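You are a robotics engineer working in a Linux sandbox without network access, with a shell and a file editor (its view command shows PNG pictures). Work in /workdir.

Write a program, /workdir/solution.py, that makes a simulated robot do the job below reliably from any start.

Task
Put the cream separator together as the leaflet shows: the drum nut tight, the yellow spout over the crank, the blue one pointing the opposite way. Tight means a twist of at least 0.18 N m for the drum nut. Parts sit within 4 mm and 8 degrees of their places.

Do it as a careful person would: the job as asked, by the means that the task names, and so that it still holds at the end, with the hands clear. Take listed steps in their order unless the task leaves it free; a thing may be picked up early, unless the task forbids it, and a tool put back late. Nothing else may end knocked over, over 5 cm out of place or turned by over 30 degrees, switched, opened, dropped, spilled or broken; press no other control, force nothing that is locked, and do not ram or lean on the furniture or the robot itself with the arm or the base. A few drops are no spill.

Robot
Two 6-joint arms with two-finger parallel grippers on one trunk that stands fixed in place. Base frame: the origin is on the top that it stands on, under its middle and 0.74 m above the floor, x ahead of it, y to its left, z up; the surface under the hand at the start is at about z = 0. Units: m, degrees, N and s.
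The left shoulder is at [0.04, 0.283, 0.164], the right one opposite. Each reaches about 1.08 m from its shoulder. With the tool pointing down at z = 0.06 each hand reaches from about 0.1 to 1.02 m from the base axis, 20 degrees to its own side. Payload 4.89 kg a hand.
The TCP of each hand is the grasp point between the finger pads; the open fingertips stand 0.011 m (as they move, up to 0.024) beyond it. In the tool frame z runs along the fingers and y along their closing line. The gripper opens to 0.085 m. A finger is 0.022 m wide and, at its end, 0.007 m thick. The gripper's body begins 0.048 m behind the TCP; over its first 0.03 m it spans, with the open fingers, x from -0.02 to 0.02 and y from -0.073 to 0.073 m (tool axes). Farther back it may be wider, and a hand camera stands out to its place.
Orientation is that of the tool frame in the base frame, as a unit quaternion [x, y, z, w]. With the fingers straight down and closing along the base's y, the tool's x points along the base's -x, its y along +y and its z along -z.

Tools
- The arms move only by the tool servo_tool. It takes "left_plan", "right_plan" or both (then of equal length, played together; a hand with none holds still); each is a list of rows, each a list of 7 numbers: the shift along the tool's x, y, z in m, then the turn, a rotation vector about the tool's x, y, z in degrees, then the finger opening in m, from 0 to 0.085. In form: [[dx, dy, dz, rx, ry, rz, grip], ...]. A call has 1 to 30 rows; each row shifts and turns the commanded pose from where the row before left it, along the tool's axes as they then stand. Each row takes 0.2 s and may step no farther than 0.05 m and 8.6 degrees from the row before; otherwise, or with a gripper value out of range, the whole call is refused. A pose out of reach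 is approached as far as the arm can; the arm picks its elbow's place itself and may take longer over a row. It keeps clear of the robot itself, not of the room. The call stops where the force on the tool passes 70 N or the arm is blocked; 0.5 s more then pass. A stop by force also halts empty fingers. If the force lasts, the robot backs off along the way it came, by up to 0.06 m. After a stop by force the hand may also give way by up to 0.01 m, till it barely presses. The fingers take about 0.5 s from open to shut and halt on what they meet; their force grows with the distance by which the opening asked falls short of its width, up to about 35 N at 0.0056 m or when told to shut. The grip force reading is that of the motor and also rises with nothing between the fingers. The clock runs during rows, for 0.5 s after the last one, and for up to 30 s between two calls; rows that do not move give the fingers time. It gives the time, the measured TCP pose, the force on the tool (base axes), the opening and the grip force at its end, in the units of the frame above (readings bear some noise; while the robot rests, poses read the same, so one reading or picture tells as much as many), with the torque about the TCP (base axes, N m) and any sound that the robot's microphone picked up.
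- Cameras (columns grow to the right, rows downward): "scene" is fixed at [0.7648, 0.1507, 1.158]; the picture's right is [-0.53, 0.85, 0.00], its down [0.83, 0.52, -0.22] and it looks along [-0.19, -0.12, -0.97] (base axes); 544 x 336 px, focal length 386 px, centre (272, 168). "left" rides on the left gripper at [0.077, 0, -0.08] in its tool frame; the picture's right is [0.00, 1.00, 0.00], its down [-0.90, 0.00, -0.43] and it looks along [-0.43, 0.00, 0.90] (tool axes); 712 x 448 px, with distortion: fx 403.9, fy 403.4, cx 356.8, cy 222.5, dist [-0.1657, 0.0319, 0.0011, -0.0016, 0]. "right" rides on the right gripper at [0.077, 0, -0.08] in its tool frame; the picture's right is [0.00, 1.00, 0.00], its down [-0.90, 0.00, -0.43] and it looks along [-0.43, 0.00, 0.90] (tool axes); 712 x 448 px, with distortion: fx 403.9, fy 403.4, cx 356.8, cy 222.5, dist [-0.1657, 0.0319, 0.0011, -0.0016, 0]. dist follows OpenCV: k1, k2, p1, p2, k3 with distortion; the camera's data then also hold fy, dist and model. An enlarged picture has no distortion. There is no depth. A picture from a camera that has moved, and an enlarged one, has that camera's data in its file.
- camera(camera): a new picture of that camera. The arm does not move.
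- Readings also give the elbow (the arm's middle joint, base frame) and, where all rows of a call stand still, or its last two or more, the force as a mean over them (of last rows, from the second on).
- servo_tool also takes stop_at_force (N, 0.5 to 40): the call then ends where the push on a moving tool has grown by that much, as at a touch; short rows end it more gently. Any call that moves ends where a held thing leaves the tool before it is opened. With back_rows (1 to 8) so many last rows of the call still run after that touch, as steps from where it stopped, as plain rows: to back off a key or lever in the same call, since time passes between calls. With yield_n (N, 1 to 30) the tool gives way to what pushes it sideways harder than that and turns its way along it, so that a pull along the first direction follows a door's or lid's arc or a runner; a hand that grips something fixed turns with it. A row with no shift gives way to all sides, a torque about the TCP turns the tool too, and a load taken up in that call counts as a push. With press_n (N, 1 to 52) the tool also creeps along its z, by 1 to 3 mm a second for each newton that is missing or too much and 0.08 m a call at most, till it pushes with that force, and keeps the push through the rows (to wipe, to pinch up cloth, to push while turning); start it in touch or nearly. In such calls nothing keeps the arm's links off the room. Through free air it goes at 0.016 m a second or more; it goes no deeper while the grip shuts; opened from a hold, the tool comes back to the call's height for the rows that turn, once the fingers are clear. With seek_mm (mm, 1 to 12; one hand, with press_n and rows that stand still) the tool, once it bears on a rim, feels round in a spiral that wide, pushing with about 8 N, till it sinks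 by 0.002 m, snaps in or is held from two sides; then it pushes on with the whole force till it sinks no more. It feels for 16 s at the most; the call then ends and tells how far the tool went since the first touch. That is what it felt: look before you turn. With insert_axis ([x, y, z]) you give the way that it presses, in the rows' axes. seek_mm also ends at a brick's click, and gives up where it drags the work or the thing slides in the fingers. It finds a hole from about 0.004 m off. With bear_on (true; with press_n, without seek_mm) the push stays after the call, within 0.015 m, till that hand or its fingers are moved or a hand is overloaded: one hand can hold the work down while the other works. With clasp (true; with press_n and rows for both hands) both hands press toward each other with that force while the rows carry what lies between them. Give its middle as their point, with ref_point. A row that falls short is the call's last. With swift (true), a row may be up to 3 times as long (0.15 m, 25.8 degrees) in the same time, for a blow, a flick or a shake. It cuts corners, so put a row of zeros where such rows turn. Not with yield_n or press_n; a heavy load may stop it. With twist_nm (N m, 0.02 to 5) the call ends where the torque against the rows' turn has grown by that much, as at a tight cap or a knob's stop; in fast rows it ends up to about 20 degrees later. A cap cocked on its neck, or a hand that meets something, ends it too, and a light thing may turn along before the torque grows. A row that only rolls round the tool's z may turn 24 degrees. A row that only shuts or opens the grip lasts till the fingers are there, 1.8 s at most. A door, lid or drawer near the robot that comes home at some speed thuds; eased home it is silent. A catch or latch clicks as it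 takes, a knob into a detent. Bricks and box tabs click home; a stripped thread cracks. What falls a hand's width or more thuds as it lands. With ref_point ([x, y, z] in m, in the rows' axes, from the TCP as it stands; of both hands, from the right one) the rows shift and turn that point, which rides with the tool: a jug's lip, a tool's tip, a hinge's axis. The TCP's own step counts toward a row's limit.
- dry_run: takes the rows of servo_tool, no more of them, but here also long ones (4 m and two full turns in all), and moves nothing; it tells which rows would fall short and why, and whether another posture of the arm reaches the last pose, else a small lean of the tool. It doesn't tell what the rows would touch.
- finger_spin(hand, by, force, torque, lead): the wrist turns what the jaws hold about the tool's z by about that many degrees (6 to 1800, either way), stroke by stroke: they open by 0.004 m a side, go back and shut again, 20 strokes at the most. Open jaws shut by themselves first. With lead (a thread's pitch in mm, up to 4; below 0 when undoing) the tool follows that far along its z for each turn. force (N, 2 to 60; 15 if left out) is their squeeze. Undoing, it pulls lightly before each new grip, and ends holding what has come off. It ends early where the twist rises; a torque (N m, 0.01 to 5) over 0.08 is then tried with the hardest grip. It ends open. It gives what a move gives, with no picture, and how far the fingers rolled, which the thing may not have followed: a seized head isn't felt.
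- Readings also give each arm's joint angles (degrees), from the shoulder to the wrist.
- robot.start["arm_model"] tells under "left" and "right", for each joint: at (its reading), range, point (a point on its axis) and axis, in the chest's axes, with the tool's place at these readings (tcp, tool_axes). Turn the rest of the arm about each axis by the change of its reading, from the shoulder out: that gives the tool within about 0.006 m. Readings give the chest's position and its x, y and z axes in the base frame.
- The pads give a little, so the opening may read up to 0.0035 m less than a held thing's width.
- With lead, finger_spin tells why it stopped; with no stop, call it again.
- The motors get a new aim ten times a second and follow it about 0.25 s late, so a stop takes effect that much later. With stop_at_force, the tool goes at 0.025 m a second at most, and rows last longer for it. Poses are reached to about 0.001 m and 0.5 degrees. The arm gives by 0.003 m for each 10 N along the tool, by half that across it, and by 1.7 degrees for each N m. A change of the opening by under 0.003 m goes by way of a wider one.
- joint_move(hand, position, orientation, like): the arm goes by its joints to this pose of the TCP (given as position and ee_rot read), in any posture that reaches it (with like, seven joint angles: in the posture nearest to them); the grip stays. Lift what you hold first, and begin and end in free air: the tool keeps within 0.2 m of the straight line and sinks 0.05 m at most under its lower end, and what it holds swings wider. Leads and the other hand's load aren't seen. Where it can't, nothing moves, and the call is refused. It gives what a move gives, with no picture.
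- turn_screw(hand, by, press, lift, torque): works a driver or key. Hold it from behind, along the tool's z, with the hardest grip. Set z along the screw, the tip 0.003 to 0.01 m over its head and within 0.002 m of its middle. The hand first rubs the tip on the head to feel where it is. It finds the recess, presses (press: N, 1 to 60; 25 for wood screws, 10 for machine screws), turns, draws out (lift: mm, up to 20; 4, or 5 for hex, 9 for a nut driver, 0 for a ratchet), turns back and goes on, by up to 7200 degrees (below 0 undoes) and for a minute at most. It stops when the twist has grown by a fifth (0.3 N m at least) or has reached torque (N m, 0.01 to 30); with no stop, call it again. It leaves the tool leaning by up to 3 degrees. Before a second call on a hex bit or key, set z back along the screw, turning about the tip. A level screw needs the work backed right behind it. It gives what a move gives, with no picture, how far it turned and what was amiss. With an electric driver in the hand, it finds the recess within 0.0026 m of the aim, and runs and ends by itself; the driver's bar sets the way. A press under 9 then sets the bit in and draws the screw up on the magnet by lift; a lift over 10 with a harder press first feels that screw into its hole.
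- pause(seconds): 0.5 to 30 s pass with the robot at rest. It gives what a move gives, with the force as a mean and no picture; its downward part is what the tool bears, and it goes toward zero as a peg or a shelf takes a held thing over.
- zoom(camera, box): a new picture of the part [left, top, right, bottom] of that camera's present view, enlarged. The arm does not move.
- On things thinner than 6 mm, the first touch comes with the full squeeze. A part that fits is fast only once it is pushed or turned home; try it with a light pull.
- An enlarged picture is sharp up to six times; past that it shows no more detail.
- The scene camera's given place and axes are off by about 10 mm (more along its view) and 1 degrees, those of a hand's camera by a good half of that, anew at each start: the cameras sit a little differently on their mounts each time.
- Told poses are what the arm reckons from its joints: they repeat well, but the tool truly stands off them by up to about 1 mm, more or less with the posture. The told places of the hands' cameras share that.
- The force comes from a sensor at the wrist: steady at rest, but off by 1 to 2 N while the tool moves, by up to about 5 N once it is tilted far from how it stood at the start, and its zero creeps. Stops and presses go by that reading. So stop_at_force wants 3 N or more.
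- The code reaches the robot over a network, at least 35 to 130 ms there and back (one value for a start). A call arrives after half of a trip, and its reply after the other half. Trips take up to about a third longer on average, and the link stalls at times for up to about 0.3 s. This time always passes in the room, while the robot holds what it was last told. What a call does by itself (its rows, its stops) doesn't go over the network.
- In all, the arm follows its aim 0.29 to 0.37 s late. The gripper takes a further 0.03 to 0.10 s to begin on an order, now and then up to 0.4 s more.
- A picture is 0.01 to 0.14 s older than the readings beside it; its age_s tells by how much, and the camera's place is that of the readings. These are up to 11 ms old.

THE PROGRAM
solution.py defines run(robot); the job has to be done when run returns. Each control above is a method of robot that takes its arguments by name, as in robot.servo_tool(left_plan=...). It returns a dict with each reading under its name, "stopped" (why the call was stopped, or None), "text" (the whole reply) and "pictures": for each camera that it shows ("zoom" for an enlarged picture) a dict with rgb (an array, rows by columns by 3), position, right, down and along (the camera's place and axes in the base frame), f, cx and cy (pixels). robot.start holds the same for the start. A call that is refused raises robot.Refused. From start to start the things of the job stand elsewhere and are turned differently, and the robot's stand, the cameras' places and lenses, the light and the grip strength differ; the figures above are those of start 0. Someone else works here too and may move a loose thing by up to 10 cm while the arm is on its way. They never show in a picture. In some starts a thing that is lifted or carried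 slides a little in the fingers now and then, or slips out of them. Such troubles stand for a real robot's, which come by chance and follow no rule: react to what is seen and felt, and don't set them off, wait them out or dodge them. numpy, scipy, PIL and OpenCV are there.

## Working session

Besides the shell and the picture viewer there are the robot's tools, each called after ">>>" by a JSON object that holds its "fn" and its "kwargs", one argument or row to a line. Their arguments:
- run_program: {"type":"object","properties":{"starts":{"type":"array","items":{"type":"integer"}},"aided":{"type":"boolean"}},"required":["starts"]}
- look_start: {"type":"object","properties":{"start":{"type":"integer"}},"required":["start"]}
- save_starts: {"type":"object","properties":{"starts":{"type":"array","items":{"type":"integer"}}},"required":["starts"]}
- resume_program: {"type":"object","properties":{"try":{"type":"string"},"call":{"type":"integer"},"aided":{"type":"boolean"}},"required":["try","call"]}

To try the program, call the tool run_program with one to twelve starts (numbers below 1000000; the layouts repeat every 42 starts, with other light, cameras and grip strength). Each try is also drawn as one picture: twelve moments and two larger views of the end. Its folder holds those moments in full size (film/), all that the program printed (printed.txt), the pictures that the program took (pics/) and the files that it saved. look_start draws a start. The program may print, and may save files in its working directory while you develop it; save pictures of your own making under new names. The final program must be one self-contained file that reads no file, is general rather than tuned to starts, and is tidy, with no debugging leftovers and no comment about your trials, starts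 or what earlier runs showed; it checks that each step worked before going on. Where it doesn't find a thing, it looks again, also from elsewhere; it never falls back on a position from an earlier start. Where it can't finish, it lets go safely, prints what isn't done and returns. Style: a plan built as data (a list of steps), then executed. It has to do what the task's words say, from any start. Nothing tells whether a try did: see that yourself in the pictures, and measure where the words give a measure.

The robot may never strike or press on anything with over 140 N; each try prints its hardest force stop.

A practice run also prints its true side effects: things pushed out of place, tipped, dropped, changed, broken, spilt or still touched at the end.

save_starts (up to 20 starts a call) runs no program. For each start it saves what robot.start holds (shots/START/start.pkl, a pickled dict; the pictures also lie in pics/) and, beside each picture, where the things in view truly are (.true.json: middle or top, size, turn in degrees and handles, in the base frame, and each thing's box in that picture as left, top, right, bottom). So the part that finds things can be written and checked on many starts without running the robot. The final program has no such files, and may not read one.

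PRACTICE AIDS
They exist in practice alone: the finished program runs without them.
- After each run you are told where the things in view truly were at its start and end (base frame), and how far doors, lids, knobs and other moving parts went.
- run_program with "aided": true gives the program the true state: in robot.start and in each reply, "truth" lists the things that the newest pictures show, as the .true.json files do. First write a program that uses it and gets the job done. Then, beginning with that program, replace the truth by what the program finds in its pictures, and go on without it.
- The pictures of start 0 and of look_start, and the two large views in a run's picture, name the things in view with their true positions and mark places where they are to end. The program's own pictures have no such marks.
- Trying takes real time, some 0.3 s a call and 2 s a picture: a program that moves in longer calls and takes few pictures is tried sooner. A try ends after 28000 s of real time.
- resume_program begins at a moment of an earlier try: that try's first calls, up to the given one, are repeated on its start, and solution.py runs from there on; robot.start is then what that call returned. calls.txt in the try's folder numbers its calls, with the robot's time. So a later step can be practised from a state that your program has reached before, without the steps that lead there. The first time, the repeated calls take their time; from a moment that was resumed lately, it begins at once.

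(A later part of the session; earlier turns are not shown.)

```bash
cd /workdir; cat dev/src/4_arm.py dev/src/5_grips.py
```

```text
# ---------------------------------------------------------------- the arm

WIDE_OPEN = 0.085
TOUCH = 5.0
HOVER = 0.06
CROSS_OVER = 0.22
SWEEP_HEIGHT = 0.105
FOREARM_RADIUS, UPPER_ARM_RADIUS = 0.05, 0.057


class Kinematics:
    """Closed-form kinematics of one arm with its elbow up; the right arm is the left one's mirror image."""

    def __init__(self, hand, model, chest):
        self.mirror = np.diag([1.0, 1.0 if hand == "left" else -1.0, 1.0, 1.0])
        points = carry(self.mirror, np.array(model["point"]) + chest)
        tcp = carry(self.mirror, np.array(model["tcp"]) + chest)
        across = heading(90 - model["at"][0])
        in_plane = lambda v: np.linalg.norm(v - across * (v @ across))
        self.base = points[0]
        self.upper, self.fore = in_plane(points[3] - points[1]), in_plane(points[4] - points[3])
        self.shoulder_side, self.elbow_side, self.wrist_side = ((points[[1, 3, 5]] - self.base) @ across)
        roll_axis = carry(self.mirror, model["axis"][5])
        self.wrist = abs((tcp - points[5]) @ roll_axis)
        self.tool = np.linalg.norm(np.cross(tcp - points[5], roll_axis))
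        self.limits = np.delete(np.array(model["range"]), 2, 0)

    def forward(self, q):
        """The tool's pose and the line of the arm's links, from the shoulder to the wrist."""
        across = heading(90 - q[0])
        lean = lambda degrees: heading(-q[0], 90 - degrees)
        elbow = self.base + self.upper * lean(q[1])
        bend = elbow + self.fore * lean(q[1] + q[2])
        roll_axis = lean(q[1] + q[2] - q[3] + 90)
        wrist = bend + self.wrist_side * across + self.wrist * roll_axis
        tool = frame(np.stack([roll_axis, across, np.cross(roll_axis, across)], 1), wrist)
        tool = tool @ turn(X, q[4] - 90) @ turn(Z, q[5]) @ DOWN @ shift(self.tool * Z)
        links = [self.base + self.shoulder_side * across, elbow + self.shoulder_side * across,
                 elbow + self.elbow_side * across, bend + self.elbow_side * across,
                 bend + self.wrist_side * across, wrist]
        return self.mirror @ tool @ self.mirror, carry(self.mirror, links)

    def solve(self, pose):
        """Joint angles for a pose, well away from limits and singular postures; None if there are none."""
        pose = self.mirror @ pose @ self.mirror
        pointing = pose[:3, 2]
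        wrist = pose[:3, 3] - self.tool * pointing - self.base
        spread = np.hypot(*wrist[:2])
        if spread < 1.5 * abs(self.wrist_side):
            return None
        pan = np.degrees(np.arctan2(wrist[1], wrist[0]) - np.arcsin(self.wrist_side / spread))
        ahead, across = heading(pan), heading(pan + 90)
        roll = np.degrees(np.arccos(np.clip(-pointing @ across, -1, 1)))
        roll_axis = unit(np.cross(pointing, across))
        bend = wrist - self.wrist * roll_axis
        reach = np.hypot(bend @ ahead, bend[2])
        cosine = (reach ** 2 - self.upper ** 2 - self.fore ** 2) / (2 * self.upper * self.fore)
        if not (abs(cosine) < 0.975 and 14 < roll < 166):
            return None
        elbow = np.arccos(cosine)
        lift = np.arctan2(bend @ ahead, bend[2]) - np.arctan2(self.fore * np.sin(elbow), self.upper + self.fore * cosine)
        pitch = np.degrees(lift + elbow + np.arctan2(roll_axis[2], roll_axis @ ahead))
        spin = np.degrees(np.arctan2(pose[:3, 0] @ np.cross(pointing, roll_axis), -pose[:3, 0] @ roll_axis))
        lowest = self.limits[3, 0]
        q = np.array([-pan, np.degrees(lift), np.degrees(elbow), (pitch - lowest) % 360 + lowest, roll, spin])
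        return q if ((q > self.limits[:, 0] + 4) & (q < self.limits[:, 1] - 4)).all() else None


def straight(a, b):
    return lambda share: between(a, b, share)


def paced(curve, pace=0.046, turn_pace=8.2):
    """Poses along a curve, no farther apart than the paces, with a gentle start and end."""
    ticks = np.linspace(0, 1, 25)
    poses = [curve(tick) for tick in ticks]
    steps = [inverse(a) @ b for a, b in zip(poses, poses[1:])]
    effort = np.cumsum([0] + [max(np.linalg.norm(step[:3, 3]) / pace, np.linalg.norm(rotation_vector(step)) / turn_pace)
                              for step in steps])
    if effort[-1] < 0.25:
        return poses[-1:]
    count = np.arange(1, int(effort[-1]) + 4)
    speed = np.minimum(np.minimum(count, count[::-1]), 3)
    return [curve(tick) for tick in np.interp(np.cumsum(speed) / speed.sum() * effort[-1], effort, ticks)]


def beads(corners, count=6):
    return np.vstack([np.linspace(a, b, count) for a, b in zip(corners, corners[1:])])


class Arm:
    """One arm with its gripper and camera. `load` is what it holds, posed in the tool's frame."""

    def __init__(self, robot, hand, readings, bench):
        self.robot, self.hand, self.readings, self.bench = robot, hand, readings, bench
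        self.side = 1 if hand == "left" else -1
        self.kinematics = Kinematics(hand, readings["arm_model"][hand], np.array(readings["chest position"]))
        self.lens, self.camera = readings["pictures"][hand], Camera()
        self.opening = self.spread = WIDE_OPEN
        self.load, self.least_gap = None, 0.0

    @property
    def pose(self):
        rotation = Rotation.from_quat(self.readings[f"{self.hand}_ee_rot"]).as_matrix()
        return frame(rotation, self.readings[f"{self.hand}_position"])

    @property
    def gap(self):
        return float(np.clip(self.readings[f"{self.hand}_finger_gap"], 0, WIDE_OPEN))

    def outline(self, gap, load):
        return np.vstack([gripper_shape(gap).skin, HOUSING.skin, *([load.skin] if load else [])])

    def room(self, pose, gap, load=None, but=None):
        """How far the hand, its load and the forearm stay from everything on the bench; -1 if out of reach."""
        joints = self.kinematics.solve(pose)
        if joints is None or self.side * pose[1, 3] < -CROSS_OVER:
            return -1.0
        forearm = beads([*self.kinematics.forward(joints)[1][2:], carry(pose, -0.125 * Z)])
        return min(self.bench.clearance(carry(pose, self.outline(gap, load)), but=but),
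                   self.bench.clearance(forearm, FOREARM_RADIUS, but))

    def brushes(self, poses, leaflet, margin=0.0):
        """Whether the upper arm would meet the leaflet in any of these poses."""
        postures = [joints for pose in poses if (joints := self.kinematics.solve(pose)) is not None]
        return leaflet.pose is not None and any(
            leaflet.distance(beads(self.kinematics.forward(joints)[1][:2], 24)).min() < UPPER_ARM_RADIUS + margin
            for joints in postures)

    def fits(self, poses, gap, margin):
        """Whether the whole arm and its load keep clear in all of these poses."""
        return (all(self.room(pose, gap, self.load) > margin for pose in poses)
                and not self.brushes(poses, self.bench.leaflet))

    def strain(self, pose):
        """How awkward a pose is: wrist turned far, tool leaning, hand across the middle."""
        joints = self.kinematics.solve(pose)
        if joints is None:
            return np.inf
        wrist = (joints[5] / 120) ** 2 + ((joints[4] - 90) / 65) ** 4 + (angle_between(pose[:3, 2], -Z) / 45) ** 2
        return 0.4 * wrist + max(0.0, -self.side * pose[1, 3]) / 0.2

    def call(self, control, **arguments):
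        try:
            self.readings.update(getattr(self.robot, control)(**arguments))
        except self.robot.Refused as refusal:
            raise Setback(f"a move was refused: {refusal}") from None
        note("call", control, self.readings["stopped"], self.readings[f"{self.hand}_contact_force"]) if self.readings["stopped"] and "changed by as much" not in self.readings["stopped"] else 0  #DEV
        [note("TEXT", l) for l in self.readings["text"].split("\n") if not l.startswith(("left", "right", "chest", "time_s", "stopped", "fingers rolled", "strokes"))]  #DEV
        if self.load and self.gap < self.least_gap:
            name, self.load = self.load.name, None
            raise Setback(f"the {name} left the fingers")
        return self.readings["stopped"]

    def follow(self, poses, **options):
        """Moves through the poses, one row each; gives the reason if it was stopped."""
        steps = [inverse(a) @ b for a, b in zip([self.pose, *poses], poses)]
        rows = [[*step[:3, 3].tolist(), *rotation_vector(step).tolist(), self.opening] for step in steps]
        for first in range(0, len(rows), 30):
            if stopped := self.call("servo_tool", **{f"{self.hand}_plan": rows[first:first + 30]}, **options):
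                return stopped
        return None

    def run_along(self, curves, pace=0.046):
        poses = [pose for curve in curves for pose in paced(curve, pace)]
        if stopped := self.follow(poses + poses[-1:] * 2):
            raise Setback(f"the {self.hand} arm was stopped: {stopped}")

    def move(self, goal, pace=0.025):
        self.run_along([straight(self.pose, goal)], pace)

    def feel(self, goal, force=TOUCH, slow_at=()):
        """Goes straight toward a goal until it touches something, slowly at these distances (m) before it."""
        start, poses = self.pose, []
        left = length = max(np.linalg.norm(goal[:3, 3] - start[:3, 3]), 1e-6)
        while left > 0:
            left -= 1.5 * MM if any(-3 * MM < left - spot < 7 * MM for spot in slow_at) else 5 * MM
            poses.append(between(start, goal, min(1.0, 1 - left / length)))
        return self.follow(poses + poses[-1:] * 2, stop_at_force=force)

    def swing(self, a, b):
        first, last = self.kinematics.solve(a), self.kinematics.solve(b)
        return None if first is None or last is None else lambda share: self.kinematics.forward(first + share * (last - first))[0]

    def route(self, start, goal, gap):
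        """The lowest clear way to a goal: straight up, a swing of the joints, straight down."""
        outline, far = self.outline(gap, self.load), np.linalg.norm((goal - start)[:2, 3]) > 0.05
        ends = [np.clip(self.room(pose, gap, self.load) - 2 * MM, -4 * MM, 6 * MM) for pose in (start, goal)]
        clear = lambda curve, margin: self.fits(paced(curve, 0.02, 6), gap, margin)
        for level in np.arange(min(start[2, 3], goal[2, 3]), 0.6, 0.025):
            up, over = (shift(max(0.0, level - pose[2, 3]) * Z) @ pose for pose in (start, goal))
            legs = [straight(start, up), self.swing(up, over), straight(over, goal)]
            if not legs[1] or far and min(carry(pose, outline)[:, 2].min() for pose in (up, over)) < SWEEP_HEIGHT:
                continue
            if clear(legs[1], 0.022 if far else min(ends)):
                if clear(legs[0], ends[0]) and clear(legs[2], ends[1]):
                    return legs
                if level > max(start[2, 3], goal[2, 3]) + 0.1:
                    break
        return None

    def travel(self, goal, opening=None):
        """Goes to a goal over everything in between; where something overhangs an end, along the fingers there."""
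        here, gap = self.pose, self.gap if opening is None else max(self.gap, opening)
        for out, into in sorted(product((0.0, 0.05, 0.1), repeat=2), key=sum):
            start, end = here @ shift(-out * Z), goal @ shift(-into * Z)
            before, after = [straight(here, start)] * (out > 0), [straight(end, goal)] * (into > 0)
            if all(self.fits(paced(leg, 0.02), gap, 0.0) for leg in before + after) and (legs := self.route(start, end, gap)):
                self.opening = self.opening if opening is None else opening
                return self.run_along(before + legs + after)
        raise Setback(f"the {self.hand} arm has no clear way")

    def escape(self, goal):
        """From a posture that no route leads out of: feels its way up, then goes to a goal by its joints."""
        self.feel(shift(max(0.0, 0.4 - self.pose[2, 3]) * Z) @ self.pose)
        self.call("joint_move", hand=self.hand, position=goal[:3, 3].tolist(),
                  orientation=Rotation.from_matrix(goal[:3, :3]).as_quat().tolist(),
                  like=np.insert(self.kinematics.solve(goal), 2, 0.0).tolist())

    def withdraw(self):
        self.move(self.pose @ shift(-HOVER * Z), pace=0.02)

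    def set_fingers(self, opening):
        self.opening = opening
        self.call("servo_tool", **{f"{self.hand}_plan": [[0, 0, 0, 0, 0, 0, opening]]})

    def grip(self, part, width):
        self.spread = self.opening
        self.set_fingers(0.0)
        if abs(self.gap - width) > min(3 * MM, 0.6 * width):
            raise Setback(f"the fingers closed to {self.gap / MM:.0f} mm on the {part.name}")
        self.load, self.least_gap = part.at(inverse(self.pose) @ part.pose), max(self.gap - 5 * MM, self.gap / 2)

    def let_go(self):
        self.load = None
        self.set_fingers(self.spread)

    def snap(self, region):
        picture = self.robot.zoom(camera=self.hand, box=[int(edge) for edge in region])["pictures"]["zoom"]
        return View(picture, self.camera, self.pose[:3, 3], self.gap)

    def look(self, points, margin):
        """An enlarged picture of these points and a margin around them."""
        size, (k1, k2) = np.array(self.lens["rgb"].shape[1::-1]), self.lens["dist"][:2]
        local = carry(inverse(self.pose @ self.camera.mount), points)
        depth = np.maximum(local[:, 2:], 0.03)
        rays = np.vstack([(local[:, :2] + sign * margin) / depth for sign in (-1, 1)])
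        spread = (rays ** 2).sum(1, keepdims=True)
        pixels = rays * (1 + k1 * spread + k2 * spread ** 2) * self.lens["f"] + [self.lens["cx"], self.lens["cy"]]
        low, high = np.clip(pixels.min(0), 0, size), np.clip(pixels.max(0), 0, size)
        span = size * max(((high - low) / size).max(), 1 / 4)
        corner = np.clip((low + high - span) / 2, 0, size - span)
        return self.snap([*corner, *(corner + span)])

    def viewpoint(self, target, yaw, distance, slant):
        """The upright tool pose whose camera sees a target from a distance, slanting from the vertical."""
        pose = turn(Z, yaw) @ DOWN
        eye = target + distance * heading(yaw + 180, 90 - slant)
        return shift(eye - carry(pose, self.camera.mount[:3, 3])) @ pose
# ---------------------------------------------------------------- choosing a hand and a grip

STEEPEST_PICK = 58
REGRIP, MAKE_WAY, TOO_AWKWARD = 1.5, 0.7, 12.0


@dataclass(frozen=True)
class Hold:
    """Where the pads meet a part (mm), how wide it is there and how far the fingertips reach past that point."""
    point: tuple
    width: float
    bite: float
    play: float = 8
    bearings: tuple = (0,)
    penalty: float = 0.0

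    @property
    def opening(self):
        return (self.width + 2 * self.play) * MM

    def grip(self, bearing, lean, shallower):
        """The tool's pose in the part's frame."""
        reach = (self.bite - shallower) * MM - fingertip(self.width * MM)
        return shift(np.array(self.point) * MM) @ turn(Z, bearing) @ turn(Y, lean) @ DOWN @ shift(reach * Z)


HOLDS = {
    "drum base": [Hold((0, 0, 54), 14, 14, play=11)],
    "disc": [Hold((0, 0, 2.5), 48, 3.5)],
    "hood": [Hold((0, 0, 14), 58, 7)],
    "nut": [Hold((0, 0, 7), 27.6, 5)],
    "spout": [Hold((70, 0, 25.5), 22, 7), Hold((70, 0, 25.5), 22, 7, bearings=(180,), penalty=1.5)],
    "chamber": [Hold((0, 0, 33), 46.8, 5.5, play=6), Hold((0, 54, 47), 4.8, 9, penalty=1.0)],
    "float": [Hold((0, 0, 21), 14, 6.5)],
    "bowl": [Hold((0, 67.8, 53), 4.4, 9, play=10)],
    "crank": [Hold((38, 0, 44.5), 18, 7, play=7, bearings=tuple(range(0, 360, 30)))],
}


@dataclass
class Move:
    """A way to carry a part from one pose to another; `grip` is the tool's pose in the part's frame."""
    cost: float = np.inf
    arm: Arm = None
    hold: Hold = None
    grip: np.ndarray = None
    source: np.ndarray = None
    goal: np.ndarray = None
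    final: bool = True


def alike(part, pose):
    """The (penalty, pose) pairs that amount to the same for this part."""
    return [(0.0, pose @ turn(Z, yaw)) for yaw in (range(0, 360, 10) if is_round(part) else [0])]


def ranked(arm, places, grip, steepest=180):
    """The (penalty, pose) places that an arm can reach with a grip, the easiest first."""
    costs = [(penalty + arm.strain(pose @ grip), pose) for penalty, pose in places
             if (pose @ grip)[2, 2] <= -np.cos(np.radians(steepest))]
    return sorted((place for place in costs if place[0] < np.inf), key=lambda place: place[0])


def as_it_lies(part):
    return [frame(part.pose[:3, :3])]


def stages_for(part):
    """The attitudes in which a part may be put down on its way, the last one first."""
    if part.kind == "crank":
        return PROPPED, as_it_lies(part)
    return (UPRIGHT,) if tilt_of(part.pose) < 45 else (UPRIGHT, tipped(90), as_it_lies(part))


class Planner:
    """Chooses moves for one part, and shies away from grips that have failed on it more than once."""

    def __init__(self, arms, bench, part):
        self.arms, self.bench, self.part = arms, bench, part
        self.chosen, self.failed = [], []

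    def roomiest(self, arm, hold, places, grip, way_in=0.0):
        """The best of these ranked places that leaves the hand room to come, close, open and go."""
        best, shut = (np.inf, None), hold.width * MM
        for cost, pose in places:
            tool, outside = pose @ grip, pose @ shift(way_in * Z) @ grip
            states = [(tool @ shift(-back * Z), hold.opening) for back in (0, HOVER / 2, HOVER)] + [(tool, shut)]
            states += [(outside, shut), (outside @ shift(-0.05 * Z), shut)] * (way_in > 0)
            if cost < best[0] and all(arm.room(*state, but=self.part) > 0.3 * MM for state in states):
                cost += 1 - np.clip(arm.room(shift(0.012 * Z) @ tool, hold.opening, but=self.part) / 0.012, 0, 1)
                cost += MAKE_WAY * arm.brushes([tool, outside], self.bench.leaflet, 5 * MM)
                best = min(best, (cost, pose), key=lambda place: place[0])
        return best

    def choose(self, sources, goals, step=None):
        """The best single move from one of the sources to one of the goals, which may be the seats of a step."""
        most_lean, way_in = (step.most_lean, step.start * MM) if step else (180, 0.0)
        candidates = []
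        for arm, hold, lean in product(self.arms, HOLDS[self.part.kind], range(-170, 181, 10)):
            for bearing in hold.bearings if abs(lean) <= most_lean else ():
                grip = hold.grip(bearing, lean, 0)
                if (picks := ranked(arm, sources, grip, STEEPEST_PICK)) and (places := ranked(arm, goals, grip)):
                    penalty = hold.penalty + 0.4 * abs(np.sin(np.radians(2 * lean)))
                    penalty += sum(0.7 for move in self.failed[1:] if move.arm is arm and move.hold is hold
                                   and angle_between(move.grip[:3, 2], grip[:3, 2]) < 15)
                    candidates += [(penalty + less / hold.bite, arm, hold, hold.grip(bearing, lean, less), picks, places)
                                   for less in np.arange(0, min(hold.bite, 7), 2)]
        best, bound = Move(), lambda candidate: candidate[0] + candidate[4][0][0] + candidate[5][0][0]
        for candidate in sorted(candidates, key=bound):
            penalty, arm, hold, grip, picks, places = candidate
            if bound(candidate) >= min(best.cost, TOO_AWKWARD):
                break
            if self.part.shape.distance(carry(grip, arm.outline((hold.width + 4) * MM, None))).min() > 0:
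                setting, goal = self.roomiest(arm, hold, places, grip, way_in)
                if penalty + picks[0][0] + setting < best.cost:
                    taking, source = self.roomiest(arm, hold, picks, grip)
                    best = min(best, Move(penalty + taking + setting, arm, hold, grip, source, goal),
                               key=lambda move: move.cost)
        return best

    def next_move(self, goals, stages=(), step=None):
        """The first move of the easiest way to a goal, which may lead over places where the part is put down and
        taken anew. Its cost is that of the whole way."""
        best = self.choose(alike(self.part, self.part.pose), goals, step)
        places = self.bench.free_places(self.part, stages[0]) if stages and best.cost > 2 * REGRIP else []
        for _ in range(3):
            onward = self.choose(places, goals, step)
            if onward.cost + 2 * REGRIP >= best.cost:
                break
            first = self.next_move(alike(self.part, onward.source), stages[1:])
            first.cost, first.final = first.cost + onward.cost + REGRIP, False
            best = min(best, first, key=lambda move: move.cost)
            places = [place for place in places if place[1] is not onward.source and best.cost > onward.cost + 3.5 * REGRIP]
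        return best

    def decide(self, goals, stages, step=None):
        move = self.next_move(goals, stages, step)
        if not move.arm:
            raise Setback(f"no hand can get hold of the {self.part.name}")
        note("move", self.part.name, move.final, move.arm.hand, round(move.cost, 2), "d", move.grip[:3, 2].round(2), "to", desc(move.goal))  #DEV
        self.chosen = [move]
        return move
```

```bash
cd /workdir; sed -n 1,300p dev/src/6_job.py
```

```text
# ---------------------------------------------------------------- the plan

ANY_TURN = tuple(range(0, 360, 10))


@dataclass(frozen=True)
class Step:
    """One thing to do. A part goes in along its own axis; distances are in mm before its seat."""
    action: str
    part: str = ""
    on: str = ""                # the part that carries it
    seat: tuple = (0, 0, 0)     # in the frame of that part
    start: float = 0            # from here it is aimed and goes in straight
    entry: float = 0            # here it can first touch
    release: float = 0          # here it is let go, if the fingers can't follow it all the way
    slack: float = 3.2          # it may stop this much earlier
    force: float = TOUCH
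    search: float = 1.5         # this far aside its seat is felt for
    attitude: tuple = (0, 0)    # its turns about the stand's y and then its own z
    turns: tuple = ANY_TURN     # the turns in which it fits, the leaflet's first
    most_lean: float = 50       # of the fingers against its axis
    joint: str = "plain"

    @property
    def shape(self):
        return next(shape for kind, shape in SHAPES.items() if kind in self.part)

    def __str__(self):
        return f"{self.action.replace('_', ' ')} {self.part}".strip()


CRANK = Step("fit", "crank", "shaft", (53, 0, 58.2), 45, 17.5, slack=5.5, force=7, search=3, attitude=(90, 180),
             turns=(0, 90, -90), most_lean=180)
PLAN = [
    Step("survey"),
    Step("make_room"),
    Step("fit", "drum base", "stand", (0, 0, 99.5), 45, 14, most_lean=0, joint="square"),
    *[Step("fit", f"disc {n + 1}", "drum base", (0, 0, 24 + 4.7 * n), 95 - 5 * n, 43.5 - 5 * n, release=2.5)
      for n in range(4)],
    Step("fit", "hood", "drum base", (0, 0, 24.5), 95, 20),
    Step("fit", "nut", "drum base", (0, 0, 68.5), 40, 12.5, release=12, slack=2.5, most_lean=0, joint="thread"),
    Step("fit", "blue spout", "stand", (0, 0, 100), 95, 6, attitude=(0, 180), turns=(0,)),
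    Step("lay_ready", "crank"),
    Step("fit", "yellow spout", "blue spout", (0, 0, 32.2), 65, 6, turns=(0,)),
    Step("fit", "chamber", "yellow spout", (0, 0, 32.2), 45, 6),
    Step("fit", "float", "chamber", (0, 0, 25), 50, 14, release=2.5),
    Step("fit", "bowl", "chamber", (0, 0, 50.4), 35, 6),
    CRANK,
    Step("inspect"),
]
CLOSING = [Step("empty_hands"), Step("put_leaflet_back"), Step("stand_clear")]
FITS = [step for step in PLAN if step.action == "fit"]

SEARCH_ORDER = ("bowl", "spout", "chamber", "hood", "drum base", "disc", "float", "crank", "nut")
SURVEY_BOXES, WHOLE_PICTURE = ([0, 0, 440, 277], [272, 0, 712, 277]), [0, 0, 712, 448]
THREAD_PITCH, NUT_TORQUE = 2.0, 0.28
LEAFLET_THICKNESS = 3 * MM
MOST_ATTEMPTS = 9


# ---------------------------------------------------------------- finding things

class Scout:
    """Both arms as bearers of cameras. One of them, `arm`, works at a time while the other is parked."""

    def __init__(self, robot):
        self.bench, readings = Bench(), dict(robot.start)
        self.arms = [Arm(robot, hand, readings, self.bench) for hand in HANDS]
        self.parts = {step.part: Thing(step.part, step.shape) for step in FITS}
        self.bench.loose = list(self.parts.values())
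        self.stand = Thing("stand", SHAPES["stand"])
        self.leaflet_home = None

    def park(self, arm, drawn_back=False):
        """Out to the side if the leaflet leaves room for that, else drawn back with the camera toward the leaflet."""
        place, leaflet = shift([0.45, 0.52 * arm.side, 0.40]) @ DOWN, self.bench.leaflet
        if drawn_back or leaflet.pose is None or arm.brushes([place], leaflet, 0.01):
            place = shift([0.28, 0.28 * arm.side, 0.42]) @ turn(Z, -90 * arm.side) @ DOWN
        if np.linalg.norm((arm.pose - place)[:3, 3]) > 0.02:
            try:
                arm.travel(place, WIDE_OPEN)
            except Setback:
                arm.escape(place)

    def use(self, arm):
        self.park(self.arms[1 - self.arms.index(arm)])
        self.arm = arm
        return arm

    def overview(self, arm, aside=0.0):
        views = []
        for ahead in (0.40, 0.61):
            poses = (shift([x, (0.25 + aside) * arm.side, 0.39]) @ DOWN for x in np.arange(ahead, 0.3, -0.02))
            if (pose := next((pose for pose in poses if arm.fits([pose], WIDE_OPEN, 0.03)), None)) is not None:
                self.use(arm).travel(pose, WIDE_OPEN)
                views += [arm.snap(region) for region in SURVEY_BOXES]
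        return views

    def look_round(self, arm, target, points, margin, distance=0.235):
        """Pictures of points around a target, from three sides."""
        for yaw, slant in ((-80, 38), (0, 22), (80, 32)):
            poses = (arm.viewpoint(target, yaw * arm.side, distance + more, slant) for more in np.arange(0, 0.2, 0.03))
            if (pose := next((pose for pose in poses if arm.fits([pose], WIDE_OPEN, 0.025)), None)) is not None:
                self.use(arm).travel(pose, WIDE_OPEN)
                yield arm.look(points, margin)

    def find_stand(self, arm):
        """Finds the stand with one hand's camera and calibrates that camera on it; gives the pictures."""
        for aside in (0.0, -0.08, 0.06):
            views = self.overview(arm, aside)
            guesses = [self.stand.at(shift([x, y, BOARD_TOP])) for x in (0.42, 0.54, 0.66) for y in (-0.12, 0, 0.12)]
            self.stand.pose = best_of(guesses, views, 0.06, 4 * MM).pose
            self.bench.tower = [self.stand]
            views += self.look_round(arm, carry(self.stand.pose, 0.1 * Z), self.stand.skin, 0.025)
            score = calibrate(arm.camera, self.stand, [view for view in views if view.shows(self.stand.middle)])
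            note("calibrated", arm.hand, round(score, 2), self.stand)  #DEV
            if score > 0.45:
                return views
        raise Setback("the stand is nowhere to be seen")

    def orient_stand(self, views):
        """The square spindle gives the stand's turn up to a quarter, the crank shaft tells which quarter."""
        def evidence(kind, yaw):
            ratio, shown = likeness(Thing(kind, SHAPES[kind], self.stand.pose @ turn(Z, yaw)), views, [self.stand])
            return (ratio - FAINT) * shown

        square_yaw = max(range(0, 90, 3), key=lambda yaw: evidence("spindle", yaw))
        yaws = [square_yaw + quarter + more for quarter in range(0, 360, 90) for more in range(-4, 5)]
        note("quarters", np.array([max(evidence("shaft", yaw) for yaw in yaws[k:k + 9]) for k in range(0, 36, 9)]))  #DEV
        self.stand.pose = self.stand.pose @ turn(Z, max(yaws, key=lambda yaw: evidence("shaft", yaw)))
        self.bench.tower += [Thing(kind, SHAPES[kind], self.stand.pose) for kind in ("spindle", "shaft")]
        fit(self.bench.tower, views, self.stand.pose, (0.05, 0.05, 2), (0.5, 0.5, 0.2), reaches=(1, 0.7, 0.4))

    def find_leaflet(self):
        """Draws both arms back and looks at the leaflet from there."""
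        for arm in sorted(self.arms, key=lambda arm: arm is not self.arm):
            self.park(arm, drawn_back=True)
        views = [arm.snap(WHOLE_PICTURE) for arm in self.arms]
        return any(self.bench.find_leaflet(views, shift([0.32, aside, 0]), 0.08) for aside in (-0.06, 0.08, -0.2, 0.2))

    def survey(self, _):
        right, left = (self.find_stand(arm) for arm in self.arms[::-1])
        self.orient_stand([view for view in right + left if view.shows(self.stand.middle)])
        if self.find_leaflet():
            self.leaflet_home = self.bench.leaflet.pose
        views = right[:4] + left[:4]
        self.bench.find_board(views)
        note("stand", self.stand, "board", self.bench.board)  #DEV
        for part in sorted(self.parts.values(), key=lambda part: SEARCH_ORDER.index(part.kind)):
            if self.bench.search(part, views) and part.kind == "disc" and part.pose[2, 3] > BOARD_TOP + PEG_LIFT / 2:
                self.bench.fixtures.append(Thing("peg", PEG, shift([*part.pose[:2, 3], BOARD_TOP])))

    def refind_tower(self):
        """Looks for the separator anew, and moves what is known of it to where it is."""
        top = [thing for thing in self.bench.tower if thing.shape.radius > 0.06][-1]
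        views = [view for arm in self.arms for view in self.overview(arm)]
        top_there = scan(top, views, 0.12, 3 * MM)[1]
        for thing in self.bench.tower:
            thing.pose = shift(carry(top_there.pose, 0 * Z) - carry(top.pose, 0 * Z)) @ thing.pose if thing is not top else thing.pose
        top.pose = top_there.pose
        views = list(self.look_round(self.arm, top.middle, np.vstack([top.skin, self.stand.skin]), 0.02))
        fit(self.bench.tower, views, self.stand.pose, (0.05, 0.05, 3), (3, 3, 0.3), reaches=(4, 2.5, 1.5, 0.8, 0.4))
        if top is self.stand:
            self.bench.tower, rest = [self.stand], self.bench.tower[3:]
            self.orient_stand(views)
            self.bench.tower += rest

    def look_for(self, part, seat):
        """Looks for a part from one place after another: near where it was last known, then everywhere."""
        def on_table(**where):
            return any(self.bench.search(part, views, fallen=fallen, **where) for fallen in (False, True))

        def on_tower():
            skin = part.at(seat).skin
            return self.bench.search_tower(part, seat, list(self.look_round(self.arm, skin.mean(0), skin, 0.04)))

        hint, part.hint, views = part.hint, None, []
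        near_tower = hint is not None and hint[2] > 0.06 and np.linalg.norm((hint - self.stand.middle)[:2]) < 0.15
        if near_tower and on_tower():
            return
        if hint is not None:
            spot = np.array([*hint[:2], 0.03])
            arm = self.arm if self.arm.side * spot[1] > -0.1 else self.arms[int(spot[1] < 0)]
            for view in self.look_round(arm, spot, spot[None], 0.14, distance=0.33):
                views.append(view)
                if len(views) > 1 and on_table(near=spot, reach=0.13):
                    return
        for aside in (0.0, 0.1, -0.12):
            views += [view for arm in self.arms for view in self.overview(arm, aside)]
            if on_table() or not aside and not near_tower and on_tower():
                return
        raise Setback(f"the {part.name} is nowhere to be seen")

    def confirm(self, part, views):
        """Refits a loose part, which the last of the pictures has to show about where it was."""
        others = self.bench.things(but=part)
        guess = scan(part, views[-1:], 6 * MM, 1 * MM, others)[1]
        self.bench.polish(guess, views, others)
        note("glance", part.name, round(likeness(guess, views[-1:], others)[0], 2), delta(part.pose, guess.pose))  #DEV
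        if likeness(guess, views[-1:], others)[0] < SURE:
            raise Setback(f"the {part.name} is not where it was")
        part.pose = guess.pose

    def refit_load(self, view):
        """Finds how the load now sits in the fingers; gives it in the base frame."""
        arm, others = self.arm, self.bench.things()
        expected, trials = arm.load.at(arm.pose @ arm.load.pose), []
        pads = arm.pose @ shift(0.012 * Z)
        for slide, angles in ((2, [0]), (12, range(-36, 37, 3))):
            guess = best_of([expected.turned(pads[:3, 1], angle, pads[:3, 3]) for angle in angles], [view], slide * MM,
                            1 * MM, others, axes=(pads[:3, 0], pads[:3, 2]))
            fit([guess], [view], pads, (1.5, 4, 1.5), (1.5, 1.5, 1), others, reaches=(2, 1.5, 1, 0.6, 0.4))
            trials.append((likeness(guess, [view], others)[0] - 0.05 * len(trials), guess))
            if trials[-1][0] > 0.55:
                break
        score, held = max(trials, key=lambda trial: trial[0])
        note("load", held.name, np.array([t[0] for t in trials]), delta(arm.load.pose, inverse(arm.pose) @ held.pose, tool=True))  #DEV
        if score < 0.2:
            raise Setback(f"the {held.name} doesn't show as it should in the fingers")
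        arm.load.pose = inverse(arm.pose) @ held.pose
        return held

    def refit_tower(self, view, carrier, part):
        """Lines the separator up with a picture: all of it, then the part that is to carry the next one."""
        tower = self.bench.tower
        before = carrier.pose  #DEV
        fit(tower, [view], self.stand.pose, (0.05, 0.05, 0.5), (1.5, 1.5, 0.4), [part], reaches=(2.5, 1.5, 0.8, 0.4))
        if carrier in self.parts.values():
            fit([carrier], [view], carrier.pose, (0.4, 0.4, 0.1), (0.4, 0.4, 0.2), [*tower, part], reaches=(1, 0.6, 0.4))
        seen = np.array([likeness(thing, [view], [*tower, part]) for thing in tower])
        note("tower", carrier.name, seen[tower.index(carrier)], "all %.2f of %.2f" % (seen[:, 0] @ seen[:, 1] / (seen[:, 1].sum() + 1e-6), seen[:, 1].sum()), delta(before, carrier.pose))  #DEV
        self.tower_lost = seen[:, 1].sum() > 0.3 and seen[:, 0] @ seen[:, 1] < FAINT * seen[:, 1].sum()
        if self.tower_lost:
            raise Setback("the separator is not where it was")


# ---------------------------------------------------------------- doing the job

class Job(Scout):
    """The actions of the plan."""

    def __init__(self, robot):
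        super().__init__(robot)
        self.tower_lost = self.nut_tight = False

    # ------------------------------------------------------------ the leaflet

    def slide_leaflet(self, place):
        """Pinches the leaflet's top edge and slides it to a place."""
        leaflet = self.bench.leaflet
        for _ in range(4):
            off = inverse(place) @ leaflet.pose
            if np.linalg.norm(off[:3, 3]) < 0.012 and np.linalg.norm(rotation_vector(off)) < 3:
                return
            for arm in sorted(self.arms, key=lambda arm: arm is not self.arm):
                self.park(arm, drawn_back=True)
            arm = self.arm = self.arms[int(leaflet.pose[1, 3] + place[1, 3] > 0)]
            grip = LEAFLET_LEAN @ shift([-LEAFLET_THICKNESS / 2, 0.07 * arm.side, 0.299]) @ turn(Z, -90 * arm.side) @ DOWN
            try:
                arm.travel(leaflet.pose @ grip @ shift(-HOVER * Z), 0.06)
                if not self.bench.find_leaflet([arm.snap(WHOLE_PICTURE)], leaflet.pose, 0.012) or arm.feel(leaflet.pose @ grip):
                    raise Setback("the leaflet is not where it was")
                arm.grip(leaflet, LEAFLET_THICKNESS)
                arm.move(place @ grip, pace=0.012)
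                leaflet.pose = arm.pose @ arm.load.pose
                arm.let_go()
                arm.withdraw()
                if not self.bench.find_leaflet([arm.snap(WHOLE_PICTURE)], leaflet.pose, 0.012):
                    raise Setback("the leaflet is not where it was put")
            except Setback as setback:
                print(f"Setback: {setback}.")
                note("SETBACK", setback)  #DEV
                arm.let_go()
                arm.withdraw()
                self.find_leaflet()
        raise Setback("the leaflet could not be moved")

    def make_room(self, _):
        """Slides the leaflet to the middle, between the upper arms."""
        if self.leaflet_home is not None:
            self.slide_leaflet(self.bench.place_for_leaflet(0.0))

    def make_way(self, arm, poses):
        """Slides the leaflet aside if the upper arm would brush it in any of these poses."""
        leaflet = self.bench.leaflet
        if arm.brushes(poses, leaflet, 5 * MM):
            for aside in (0.0, 0.04, 0.08, 0.12):
                place = self.bench.place_for_leaflet(-arm.side * aside)
                if not arm.brushes(poses, leaflet.at(place), 0.02):
                    break
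            self.slide_leaflet(place)

    def put_leaflet_back(self, _):
        if self.leaflet_home is not None:
            self.slide_leaflet(self.leaflet_home)

    # ------------------------------------------------------------ taking and putting down

    def take(self, part, move, way_in=0.0):
```

```bash
cd /workdir; sed -n 301,600p dev/src/6_job.py; cat dev/rec.py
```

```text
        """Goes to a part, looking twice on the way, and grips it."""
        ends = [move.source @ move.grip, move.goal @ move.grip, move.goal @ shift(way_in * Z) @ move.grip]
        self.make_way(move.arm, ends + [end @ shift(-HOVER * Z) for end in ends])
        arm, part.pose = self.use(move.arm), move.source
        arm.travel(part.pose @ move.grip @ shift(-HOVER * Z), move.hold.opening)
        views = [arm.look(part.skin, 0.015)]
        self.confirm(part, views)
        arm.move(part.pose @ move.grip @ shift(-(HOVER - 0.015) * Z))
        if arm.feel(part.pose @ move.grip, slow_at=(0,)):
            raise Setback(f"the fingers met something on their way to the {part.name}")
        self.confirm(part, views + [arm.look(part.skin, 0.01)])
        if np.linalg.norm((part.pose @ move.grip - arm.pose)[:3, 3]) > 0.7 * MM:
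            arm.feel(part.pose @ move.grip, slow_at=(0,))
        arm.grip(part, move.hold.width * MM)
        note("gripped", part.name, round(arm.gap * 1000, 1))  #DEV
        part.pose = None

    def lift(self):
        self.arm.move(shift(0.04 * Z) @ self.arm.pose, pace=0.015)

    def release(self, part):
        part.pose = self.arm.pose @ self.arm.load.pose
        self.arm.let_go()
        self.arm.withdraw()

    def put_down(self, part, goal):
        arm = self.arm
        arm.travel(shift(0.03 * Z) @ goal @ inverse(arm.load.pose))
        with suppress(Setback):
            self.refit_load(arm.look(carry(arm.pose, arm.load.skin), 0.012))
        if arm.room(goal @ inverse(arm.load.pose), arm.spread) > 0:
            arm.move(shift(0.03 * Z) @ goal @ inverse(arm.load.pose))
        arm.feel(shift(-0.036 * Z) @ arm.pose, slow_at=(0, 6 * MM))
        self.release(part)
        self.confirm(part, [arm.look(part.skin, 0.015)])

    def transfer(self, part, move):
        self.take(part, move)
        self.lift()
        self.put_down(part, move.goal)

    def empty_hands(self, _=None):
        """Whatever the working hand holds is put down on a free place, or else lowered until it rests and let go."""
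        arm = self.arm
        with suppress(Setback):
            arm.call("pause", seconds=0.5)
            if arm.load:
                part, grip = self.parts[arm.load.name], inverse(arm.load.pose)
                for attitudes in (USUAL.get(part.kind, UPRIGHT), FALLEN[part.kind][::-1]):
                    for _, place in ranked(arm, self.bench.free_places(part, attitudes), grip):
                        if arm.room(place @ grip, arm.spread) > 0 and not arm.brushes([place @ grip], self.bench.leaflet):
                            return self.put_down(part, place)
        if arm.opening == 0:
            arm.load = None
            if arm.gap > 1.2 * MM:
                arm.feel(shift(-arm.pose[2, 3] * Z) @ arm.pose)
            arm.let_go()
        if arm.fits([arm.pose @ shift(-HOVER * Z)], arm.gap, 0.0):
            arm.withdraw()

    def persist(self, step, attempt):
        """Makes attempts at a step until it is done. After a setback the hand is emptied and the part looked for."""
        part = self.parts[step.part]
        planner = Planner(self.arms, self.bench, part)
        for _ in range(MOST_ATTEMPTS):
            if part.pose is None:
                self.look_for(part, self.seat(step))
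            try:
                if attempt(step, part, planner):
                    return
            except Setback as setback:
                print(f"Setback: {setback}.")
                note("SETBACK", setback)  #DEV
                planner.failed += planner.chosen
                hint = self.arm.pose[:3, 3] if part.pose is None else part.middle
                held = self.arm.load is not None
                part.pose = None
                self.empty_hands()
                part.hint = self.arm.pose[:3, 3] * [1, 1, 0] if held and not self.arm.load else hint
                if self.tower_lost:
                    self.refind_tower()
                    self.tower_lost = False
        raise Setback(f"the {part.name} could not be brought to its place")

    # ------------------------------------------------------------ fitting a part

    def seat(self, step):
        """The pose of a step's part in its seat, upright with the stand and centred where it enters."""
        rotation = (self.stand.pose @ turn(Y, step.attitude[0]) @ turn(Z, step.attitude[1]))[:3, :3]
        out = rotation[:, 2] * step.entry * MM
        entry = carry(self.bench.named(step.on).pose, np.array(step.seat) * MM + self.stand.pose[:3, :3].T @ out)
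        return frame(rotation, entry - out)

    def seats(self, step):
        seat = self.seat(step) @ shift(step.release * MM * Z)
        return [(4.0 if yaw and step.turns != ANY_TURN else 0.0, seat @ turn(Z, yaw)) for yaw in step.turns]

    def misfit(self, step, part):
        """How far (mm) and by what angle a part is off its seat."""
        off = inverse(self.seat(step)) @ part.pose
        angles = [tilt_of(off)] if is_round(part) else [np.linalg.norm(rotation_vector(turn(Z, -yaw) @ off)) for yaw in step.turns]
        return np.linalg.norm(off[:3, 3]) / MM, min(angles)

    def in_seat(self, step, part):
        distance, angle = self.misfit(step, part)
        return distance < 3.3 and angle < 6

    def look_at_seat(self, step, part):
        carrier = self.bench.named(step.on).skin
        return self.arm.look(np.vstack([part.skin, carrier[carry(inverse(self.seat(step)), carrier)[:, 2] > -0.02]]), 0.008)

    def tool_at(self, seat, out):
        return seat @ shift(out * MM * Z) @ inverse(self.arm.load.pose)

    def aim(self, step, spin):
        """Looks at the load and its seat and lines them up; gives the seat."""
        arm = self.arm
        for _ in range(3):
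            view = self.look_at_seat(step, arm.load.at(arm.pose @ arm.load.pose))
            self.refit_tower(view, self.bench.named(step.on), self.refit_load(view))
            seat = self.seat(step) @ spin
            off_axis = np.hypot(*arm.load.middle[:2]) > 1.5 * MM or tilt_of(DOWN @ arm.load.pose) > 4
            if arm.room(self.tool_at(seat, step.release), arm.gap) < -1.5 * MM or step.joint == "thread" and off_axis:
                raise Setback(f"the {step.part} has shifted too far in the fingers")
            change = inverse(arm.pose) @ self.tool_at(seat, step.start)
            arm.move(self.tool_at(seat, step.start))
            if np.linalg.norm(change[:3, 3]) < 5 * MM and np.linalg.norm(rotation_vector(change)) < 5:
                break
        return seat

    def push_in(self, step, seat):
        """Feels the load toward a seat; gives how far out (mm) it stays."""
        arm = self.arm
        goal = step.release if step.release and step.joint != "thread" else step.release - step.slack
        stopped = arm.feel(self.tool_at(seat, goal), step.force, slow_at=(0, (step.release - goal) * MM, (step.entry - goal) * MM))
        note("push", step.part, bool(stopped), "out %.1f" % ((inverse(seat) @ arm.pose @ arm.load.pose)[2, 3] / MM), arm.readings[f"{arm.hand}_contact_force"])  #DEV
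        return (inverse(seat) @ arm.pose @ arm.load.pose)[2, 3] / MM

    def insert(self, step, spin):
        """Aims and pushes; where that misses, feels around for the seat: in turns for a square, else in shifts."""
        arm = self.arm
        arm.travel(self.tool_at(self.seat(step) @ spin, step.start))
        for reach in (0, 1.5, step.search):
            seat, back = self.aim(step, spin), step.entry + 3
            trials = [shift(offset) for offset in sorted(lattice(reach * MM, 1.5 * MM), key=np.linalg.norm)]
            if step.joint == "square":
                trials = [turn(Z, yaw + 2 * reach) for yaw in range(-45, 45, 9)]
            for trial in trials:
                if len(trials) > 1 and (trial is not trials[0] or step.joint == "square"):
                    arm.move(self.tool_at(seat @ trial, back))
                out = self.push_in(step, seat @ trial)
                if out < step.release + step.slack:
                    return
                back = max(step.entry, out) + 3
                arm.move(self.tool_at(seat @ trial, back), pace=0.012)
            arm.move(self.tool_at(seat, step.start), pace=0.012)
        raise Setback(f"the {step.part} won't go into its seat")

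    def tighten(self, part):
        arm = self.arm
        part.pose, arm.load, arm.opening = arm.pose @ arm.load.pose, None, arm.spread
        for _ in range(5):
            stopped = arm.call("finger_spin", hand=arm.hand, by=1800, force=25, torque=NUT_TORQUE, lead=THREAD_PITCH)
            note("spin", arm.readings["fingers rolled"], arm.pose[:3, 3] * 1000)  #DEV
            if stopped:
                self.nut_tight = "torque asked for" in stopped
                break
        if not self.nut_tight:
            raise Setback("the nut turns without getting tight")
        arm.let_go()
        arm.withdraw()

    def check_seat(self, step, part):
        """Looks where a part that was let go in its seat has come to rest."""
        part.pose = frame(part.pose[:3, :3], self.seat(step)[:3, 3]) if not is_round(part) else self.seat(step)
        view = self.look_at_seat(step, part)
        self.refit_tower(view, self.bench.named(step.on), part)
        fit([part], [view], part.pose, (1.5, 1.5, 0.05 if is_round(part) else 3), (1.5, 1.5, 1.5), self.bench.tower,
            reaches=(2.5, 1.5, 1, 0.6, 0.4))
        note("seated", part.name, round(likeness(part, [view], self.bench.tower)[0], 2), delta(np.eye(4), inverse(self.seat(step)) @ part.pose))  #DEV
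        if likeness(part, [view], self.bench.tower)[0] < SURE or not self.in_seat(step, part):
            raise Setback(f"the {part.name} doesn't show in its seat")

    def try_to_fit(self, step, part, planner):
        """One move toward a part's seat; tells whether it is in."""
        if self.in_seat(step, part) and (step.joint != "thread" or self.nut_tight):
            return True
        move = planner.decide(self.seats(step), stages_for(part), step)
        if not move.final:
            self.transfer(part, move)
            return False
        off = inverse(self.seat(step)) @ part.pose
        on_thread = step.joint == "thread" and np.hypot(*off[:2, 3]) < 2 * MM and abs(off[2, 3]) < (step.entry + 1.5) * MM
        self.take(part, move, step.start * MM)
        if not on_thread:
            self.lift()
            self.insert(step, frame((inverse(self.seat(step)) @ move.goal)[:3, :3]))
        if step.joint == "thread":
            self.nut_tight = False
            self.tighten(part)
        else:
            self.release(part)
        self.check_seat(step, part)
        return True

    def fit(self, step):
        self.persist(step, self.try_to_fit)
        self.bench.loose.remove(self.parts[step.part])
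        self.bench.tower.append(self.parts[step.part])

    # ------------------------------------------------------------ the crank, and the end

    @contextmanager
    def as_if_complete(self):
        """For a moment, the bench is taken to be as it will be when only the crank is left."""
        bench, tower, loose = self.bench, self.bench.tower, self.bench.loose
        bench.tower, bench.loose = list(tower), []
        for step in FITS:
            if self.parts[step.part] in loose and step is not CRANK:
                bench.tower.append(self.parts[step.part].at(self.seat(step)))
        try:
            yield
        finally:
            bench.tower, bench.loose = tower, loose

    def try_to_lay_ready(self, step, part, planner):
        places = [(-2 * REGRIP, part.pose), *self.bench.free_places(part, as_it_lies(part))]
        places += [(REGRIP, pose) for _, pose in self.bench.free_places(part, PROPPED)]
        with self.as_if_complete():
            source = planner.choose(places, self.seats(step), step).source
        if source is None or source is part.pose:
            return True
        self.transfer(part, planner.decide([(0.0, source)], (as_it_lies(part),)))
        return False

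    def lay_ready(self, _):
        """Moves the crank to where one move can fit it later, when the separator is too tall to reach over."""
        self.persist(CRANK, self.try_to_lay_ready)

    def inspect(self, _):
        """Looks the finished separator over from three sides."""
        tower = self.bench.tower
        points = np.vstack([thing.skin for thing in tower])
        views = list(self.look_round(self.arm, points.mean(0), points, 0.01, distance=0.36))
        fit(tower, views, self.stand.pose, (0.05, 0.05, 0.5), (1.5, 1.5, 1), reaches=(2.5, 1.5, 0.8))
        for step in FITS:
            part = self.parts[step.part]
            score, shown = likeness(part, views, tower)
            note("inspect", part.name, round(score, 2), round(shown, 2)) if shown > .3 else 0  #DEV
            if shown > 0.6 and score < FAINT:
                raise Setback(f"the {part.name} no longer shows in its seat")

    def stand_clear(self, _):
        for arm in sorted(self.arms, key=lambda arm: arm is not self.arm):
            self.park(arm, drawn_back=True)


def run(robot):
    job, not_done = Job(robot), []
    for steps in (PLAN, *([step] for step in CLOSING)):
        steps = dev_start(robot, job, steps)  #DEV
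        for number, step in enumerate(steps):
            dev_checkpoint(robot, job, step)  #DEV
            try:
                getattr(job, step.action)(step)
            except Setback as setback:
                not_done.append(f"{', '.join(map(str, steps[number:]))} ({setback})")
                break
    print(f"Not done: {'; '.join(not_done)}." if not_done else "The cream separator is put together.")


# ================= dev recorder (not part of the final program)
import pickle as _pickle, time as _time, traceback as _tb, os as _os
np.set_printoptions(precision=2, suppress=True, linewidth=220)
_R = [None]
def desc(T): return 'None' if T is None else '%s t%.1f y%.1f' % ((T[:3, 3] * 1000).round(1), tilt_of(T), np.degrees(np.arctan2(T[1, 0], T[0, 0])))
def delta(A, B, tool=False):
    return 'd%s r%s' % (((B - A)[:3, 3] * 1000).round(1), rotation_vector(B @ inverse(A)).round(1))
def note(*a):
    r = _R[0]
    line = '%3d %3.0fs ' % (len(r.log) - 1, r.now) + ' '.join((x.name + ' ' + desc(x.pose)) if isinstance(x, Thing) else str(x) for x in a)
    r.notes.append(line); open('notes.txt', 'a').write(line + '\n')
class Recorder:
    def __init__(s, robot):
        s._r = robot; s.start = robot.start; s.Refused = robot.Refused; s.log = [('start', {}, s._slim(robot.start))]; s.t0 = _time.time(); s.inside = 0.; s.now = 0; s.notes = []; s.states = {}; s.job = None
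    def _slim(s, r):
        r = dict(r); r['pictures'] = {k: {**{a: b for a, b in v.items() if a != 'rgb'}, 'png': cv2.imencode('.jpg', v['rgb'], [1, 97, cv2.IMWRITE_JPEG_SAMPLING_FACTOR, cv2.IMWRITE_JPEG_SAMPLING_FACTOR_444])[1]} for k, v in r.get('pictures', {}).items()}
        return r
    def __getattr__(s, name):
        def call(**kw):
            t = _time.time(); r = getattr(s._r, name)(**kw); s.inside += _time.time() - t; s.now = r.get('time_s', s.now)
            s.log.append((name, kw, s._slim(r)))
            if s.job and name == 'zoom': s.states[len(s.log) - 1] = _state(s.job)
            return r
        return call
    def save(s):
        _pickle.dump(s.log, open('log.pkl', 'wb')); _pickle.dump(s.states, open('states.pkl', 'wb')); print('REAL %.0f s, in calls %.0f s' % (_time.time() - s.t0, s.inside))
def _state(job):
    b = job.bench; T = lambda L: [(t.name, t.kind, None if t.pose is None else t.pose.copy()) for t in L]
    return dict(board=b.board.pose.copy(), fixtures=T(b.fixtures), tower=T(b.tower), loose=T(b.loose), arm=job.arm.hand, home=job.leaflet_home, tight=job.nut_tight,
                arms=[(a.camera.mount.copy(), a.opening, a.load and T([a.load])[0]) for a in job.arms])
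def _restore(job, s):
    b = job.bench; b.board.pose = s['board']; b.leaflet.pose = s['fixtures'][0][2]; job.leaflet_home = s['home']; job.nut_tight = s['tight']
    b.fixtures = [b.leaflet] + [Thing(n, PEG, p) for n, k, p in s['fixtures'][1:]]
    def get(n, k, p):
        t = job.stand if n == 'stand' else job.parts.get(n) or Thing(n, SHAPES[k]); t.pose = p; return t
    b.tower = [get(*t) for t in s['tower']]; b.loose = [get(*t) for t in s['loose']]
    for a, (m, o, l) in zip(job.arms, s['arms']):
        a.camera.mount = m; a.opening = a.spread = o
        if a.hand == s['arm']: job.arm = a
def dev_start(robot, job, steps):
    robot.job = job
    if steps is not PLAN: return steps
    if RESUME:
        _restore(job, _pickle.load(open(f'/workdir/runs/{RESUME[0]}/states.pkl', 'rb'))[RESUME[1]]); steps = steps[[str(t) for t in steps].index(RESUME[1]):]
    if ONLY: steps = [t for t in steps if str(t) in ONLY or t.action in ('survey', 'make_room')]
    return steps
def dev_checkpoint(robot, job, step):
    robot.states[str(step)] = _state(job); note('==== STEP', step)
_run = run
def run(robot):
    rec = _R[0] = Recorder(robot)
    if RESUME:
        s0 = _pickle.load(open(f'/workdir/runs/{RESUME[0]}/log.pkl', 'rb'))
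        first = dict(s0[0][2]); first['pictures'] = {k: dict(v, rgb=np.zeros((448, 712, 3))) for k, v in first['pictures'].items()}
        rec.start = {**first, **robot.pause(seconds=.5), 'pictures': first['pictures']}
    try: _run(rec)
    except Exception: print(_tb.format_exc()[-900:])
    finally: rec.save()
```

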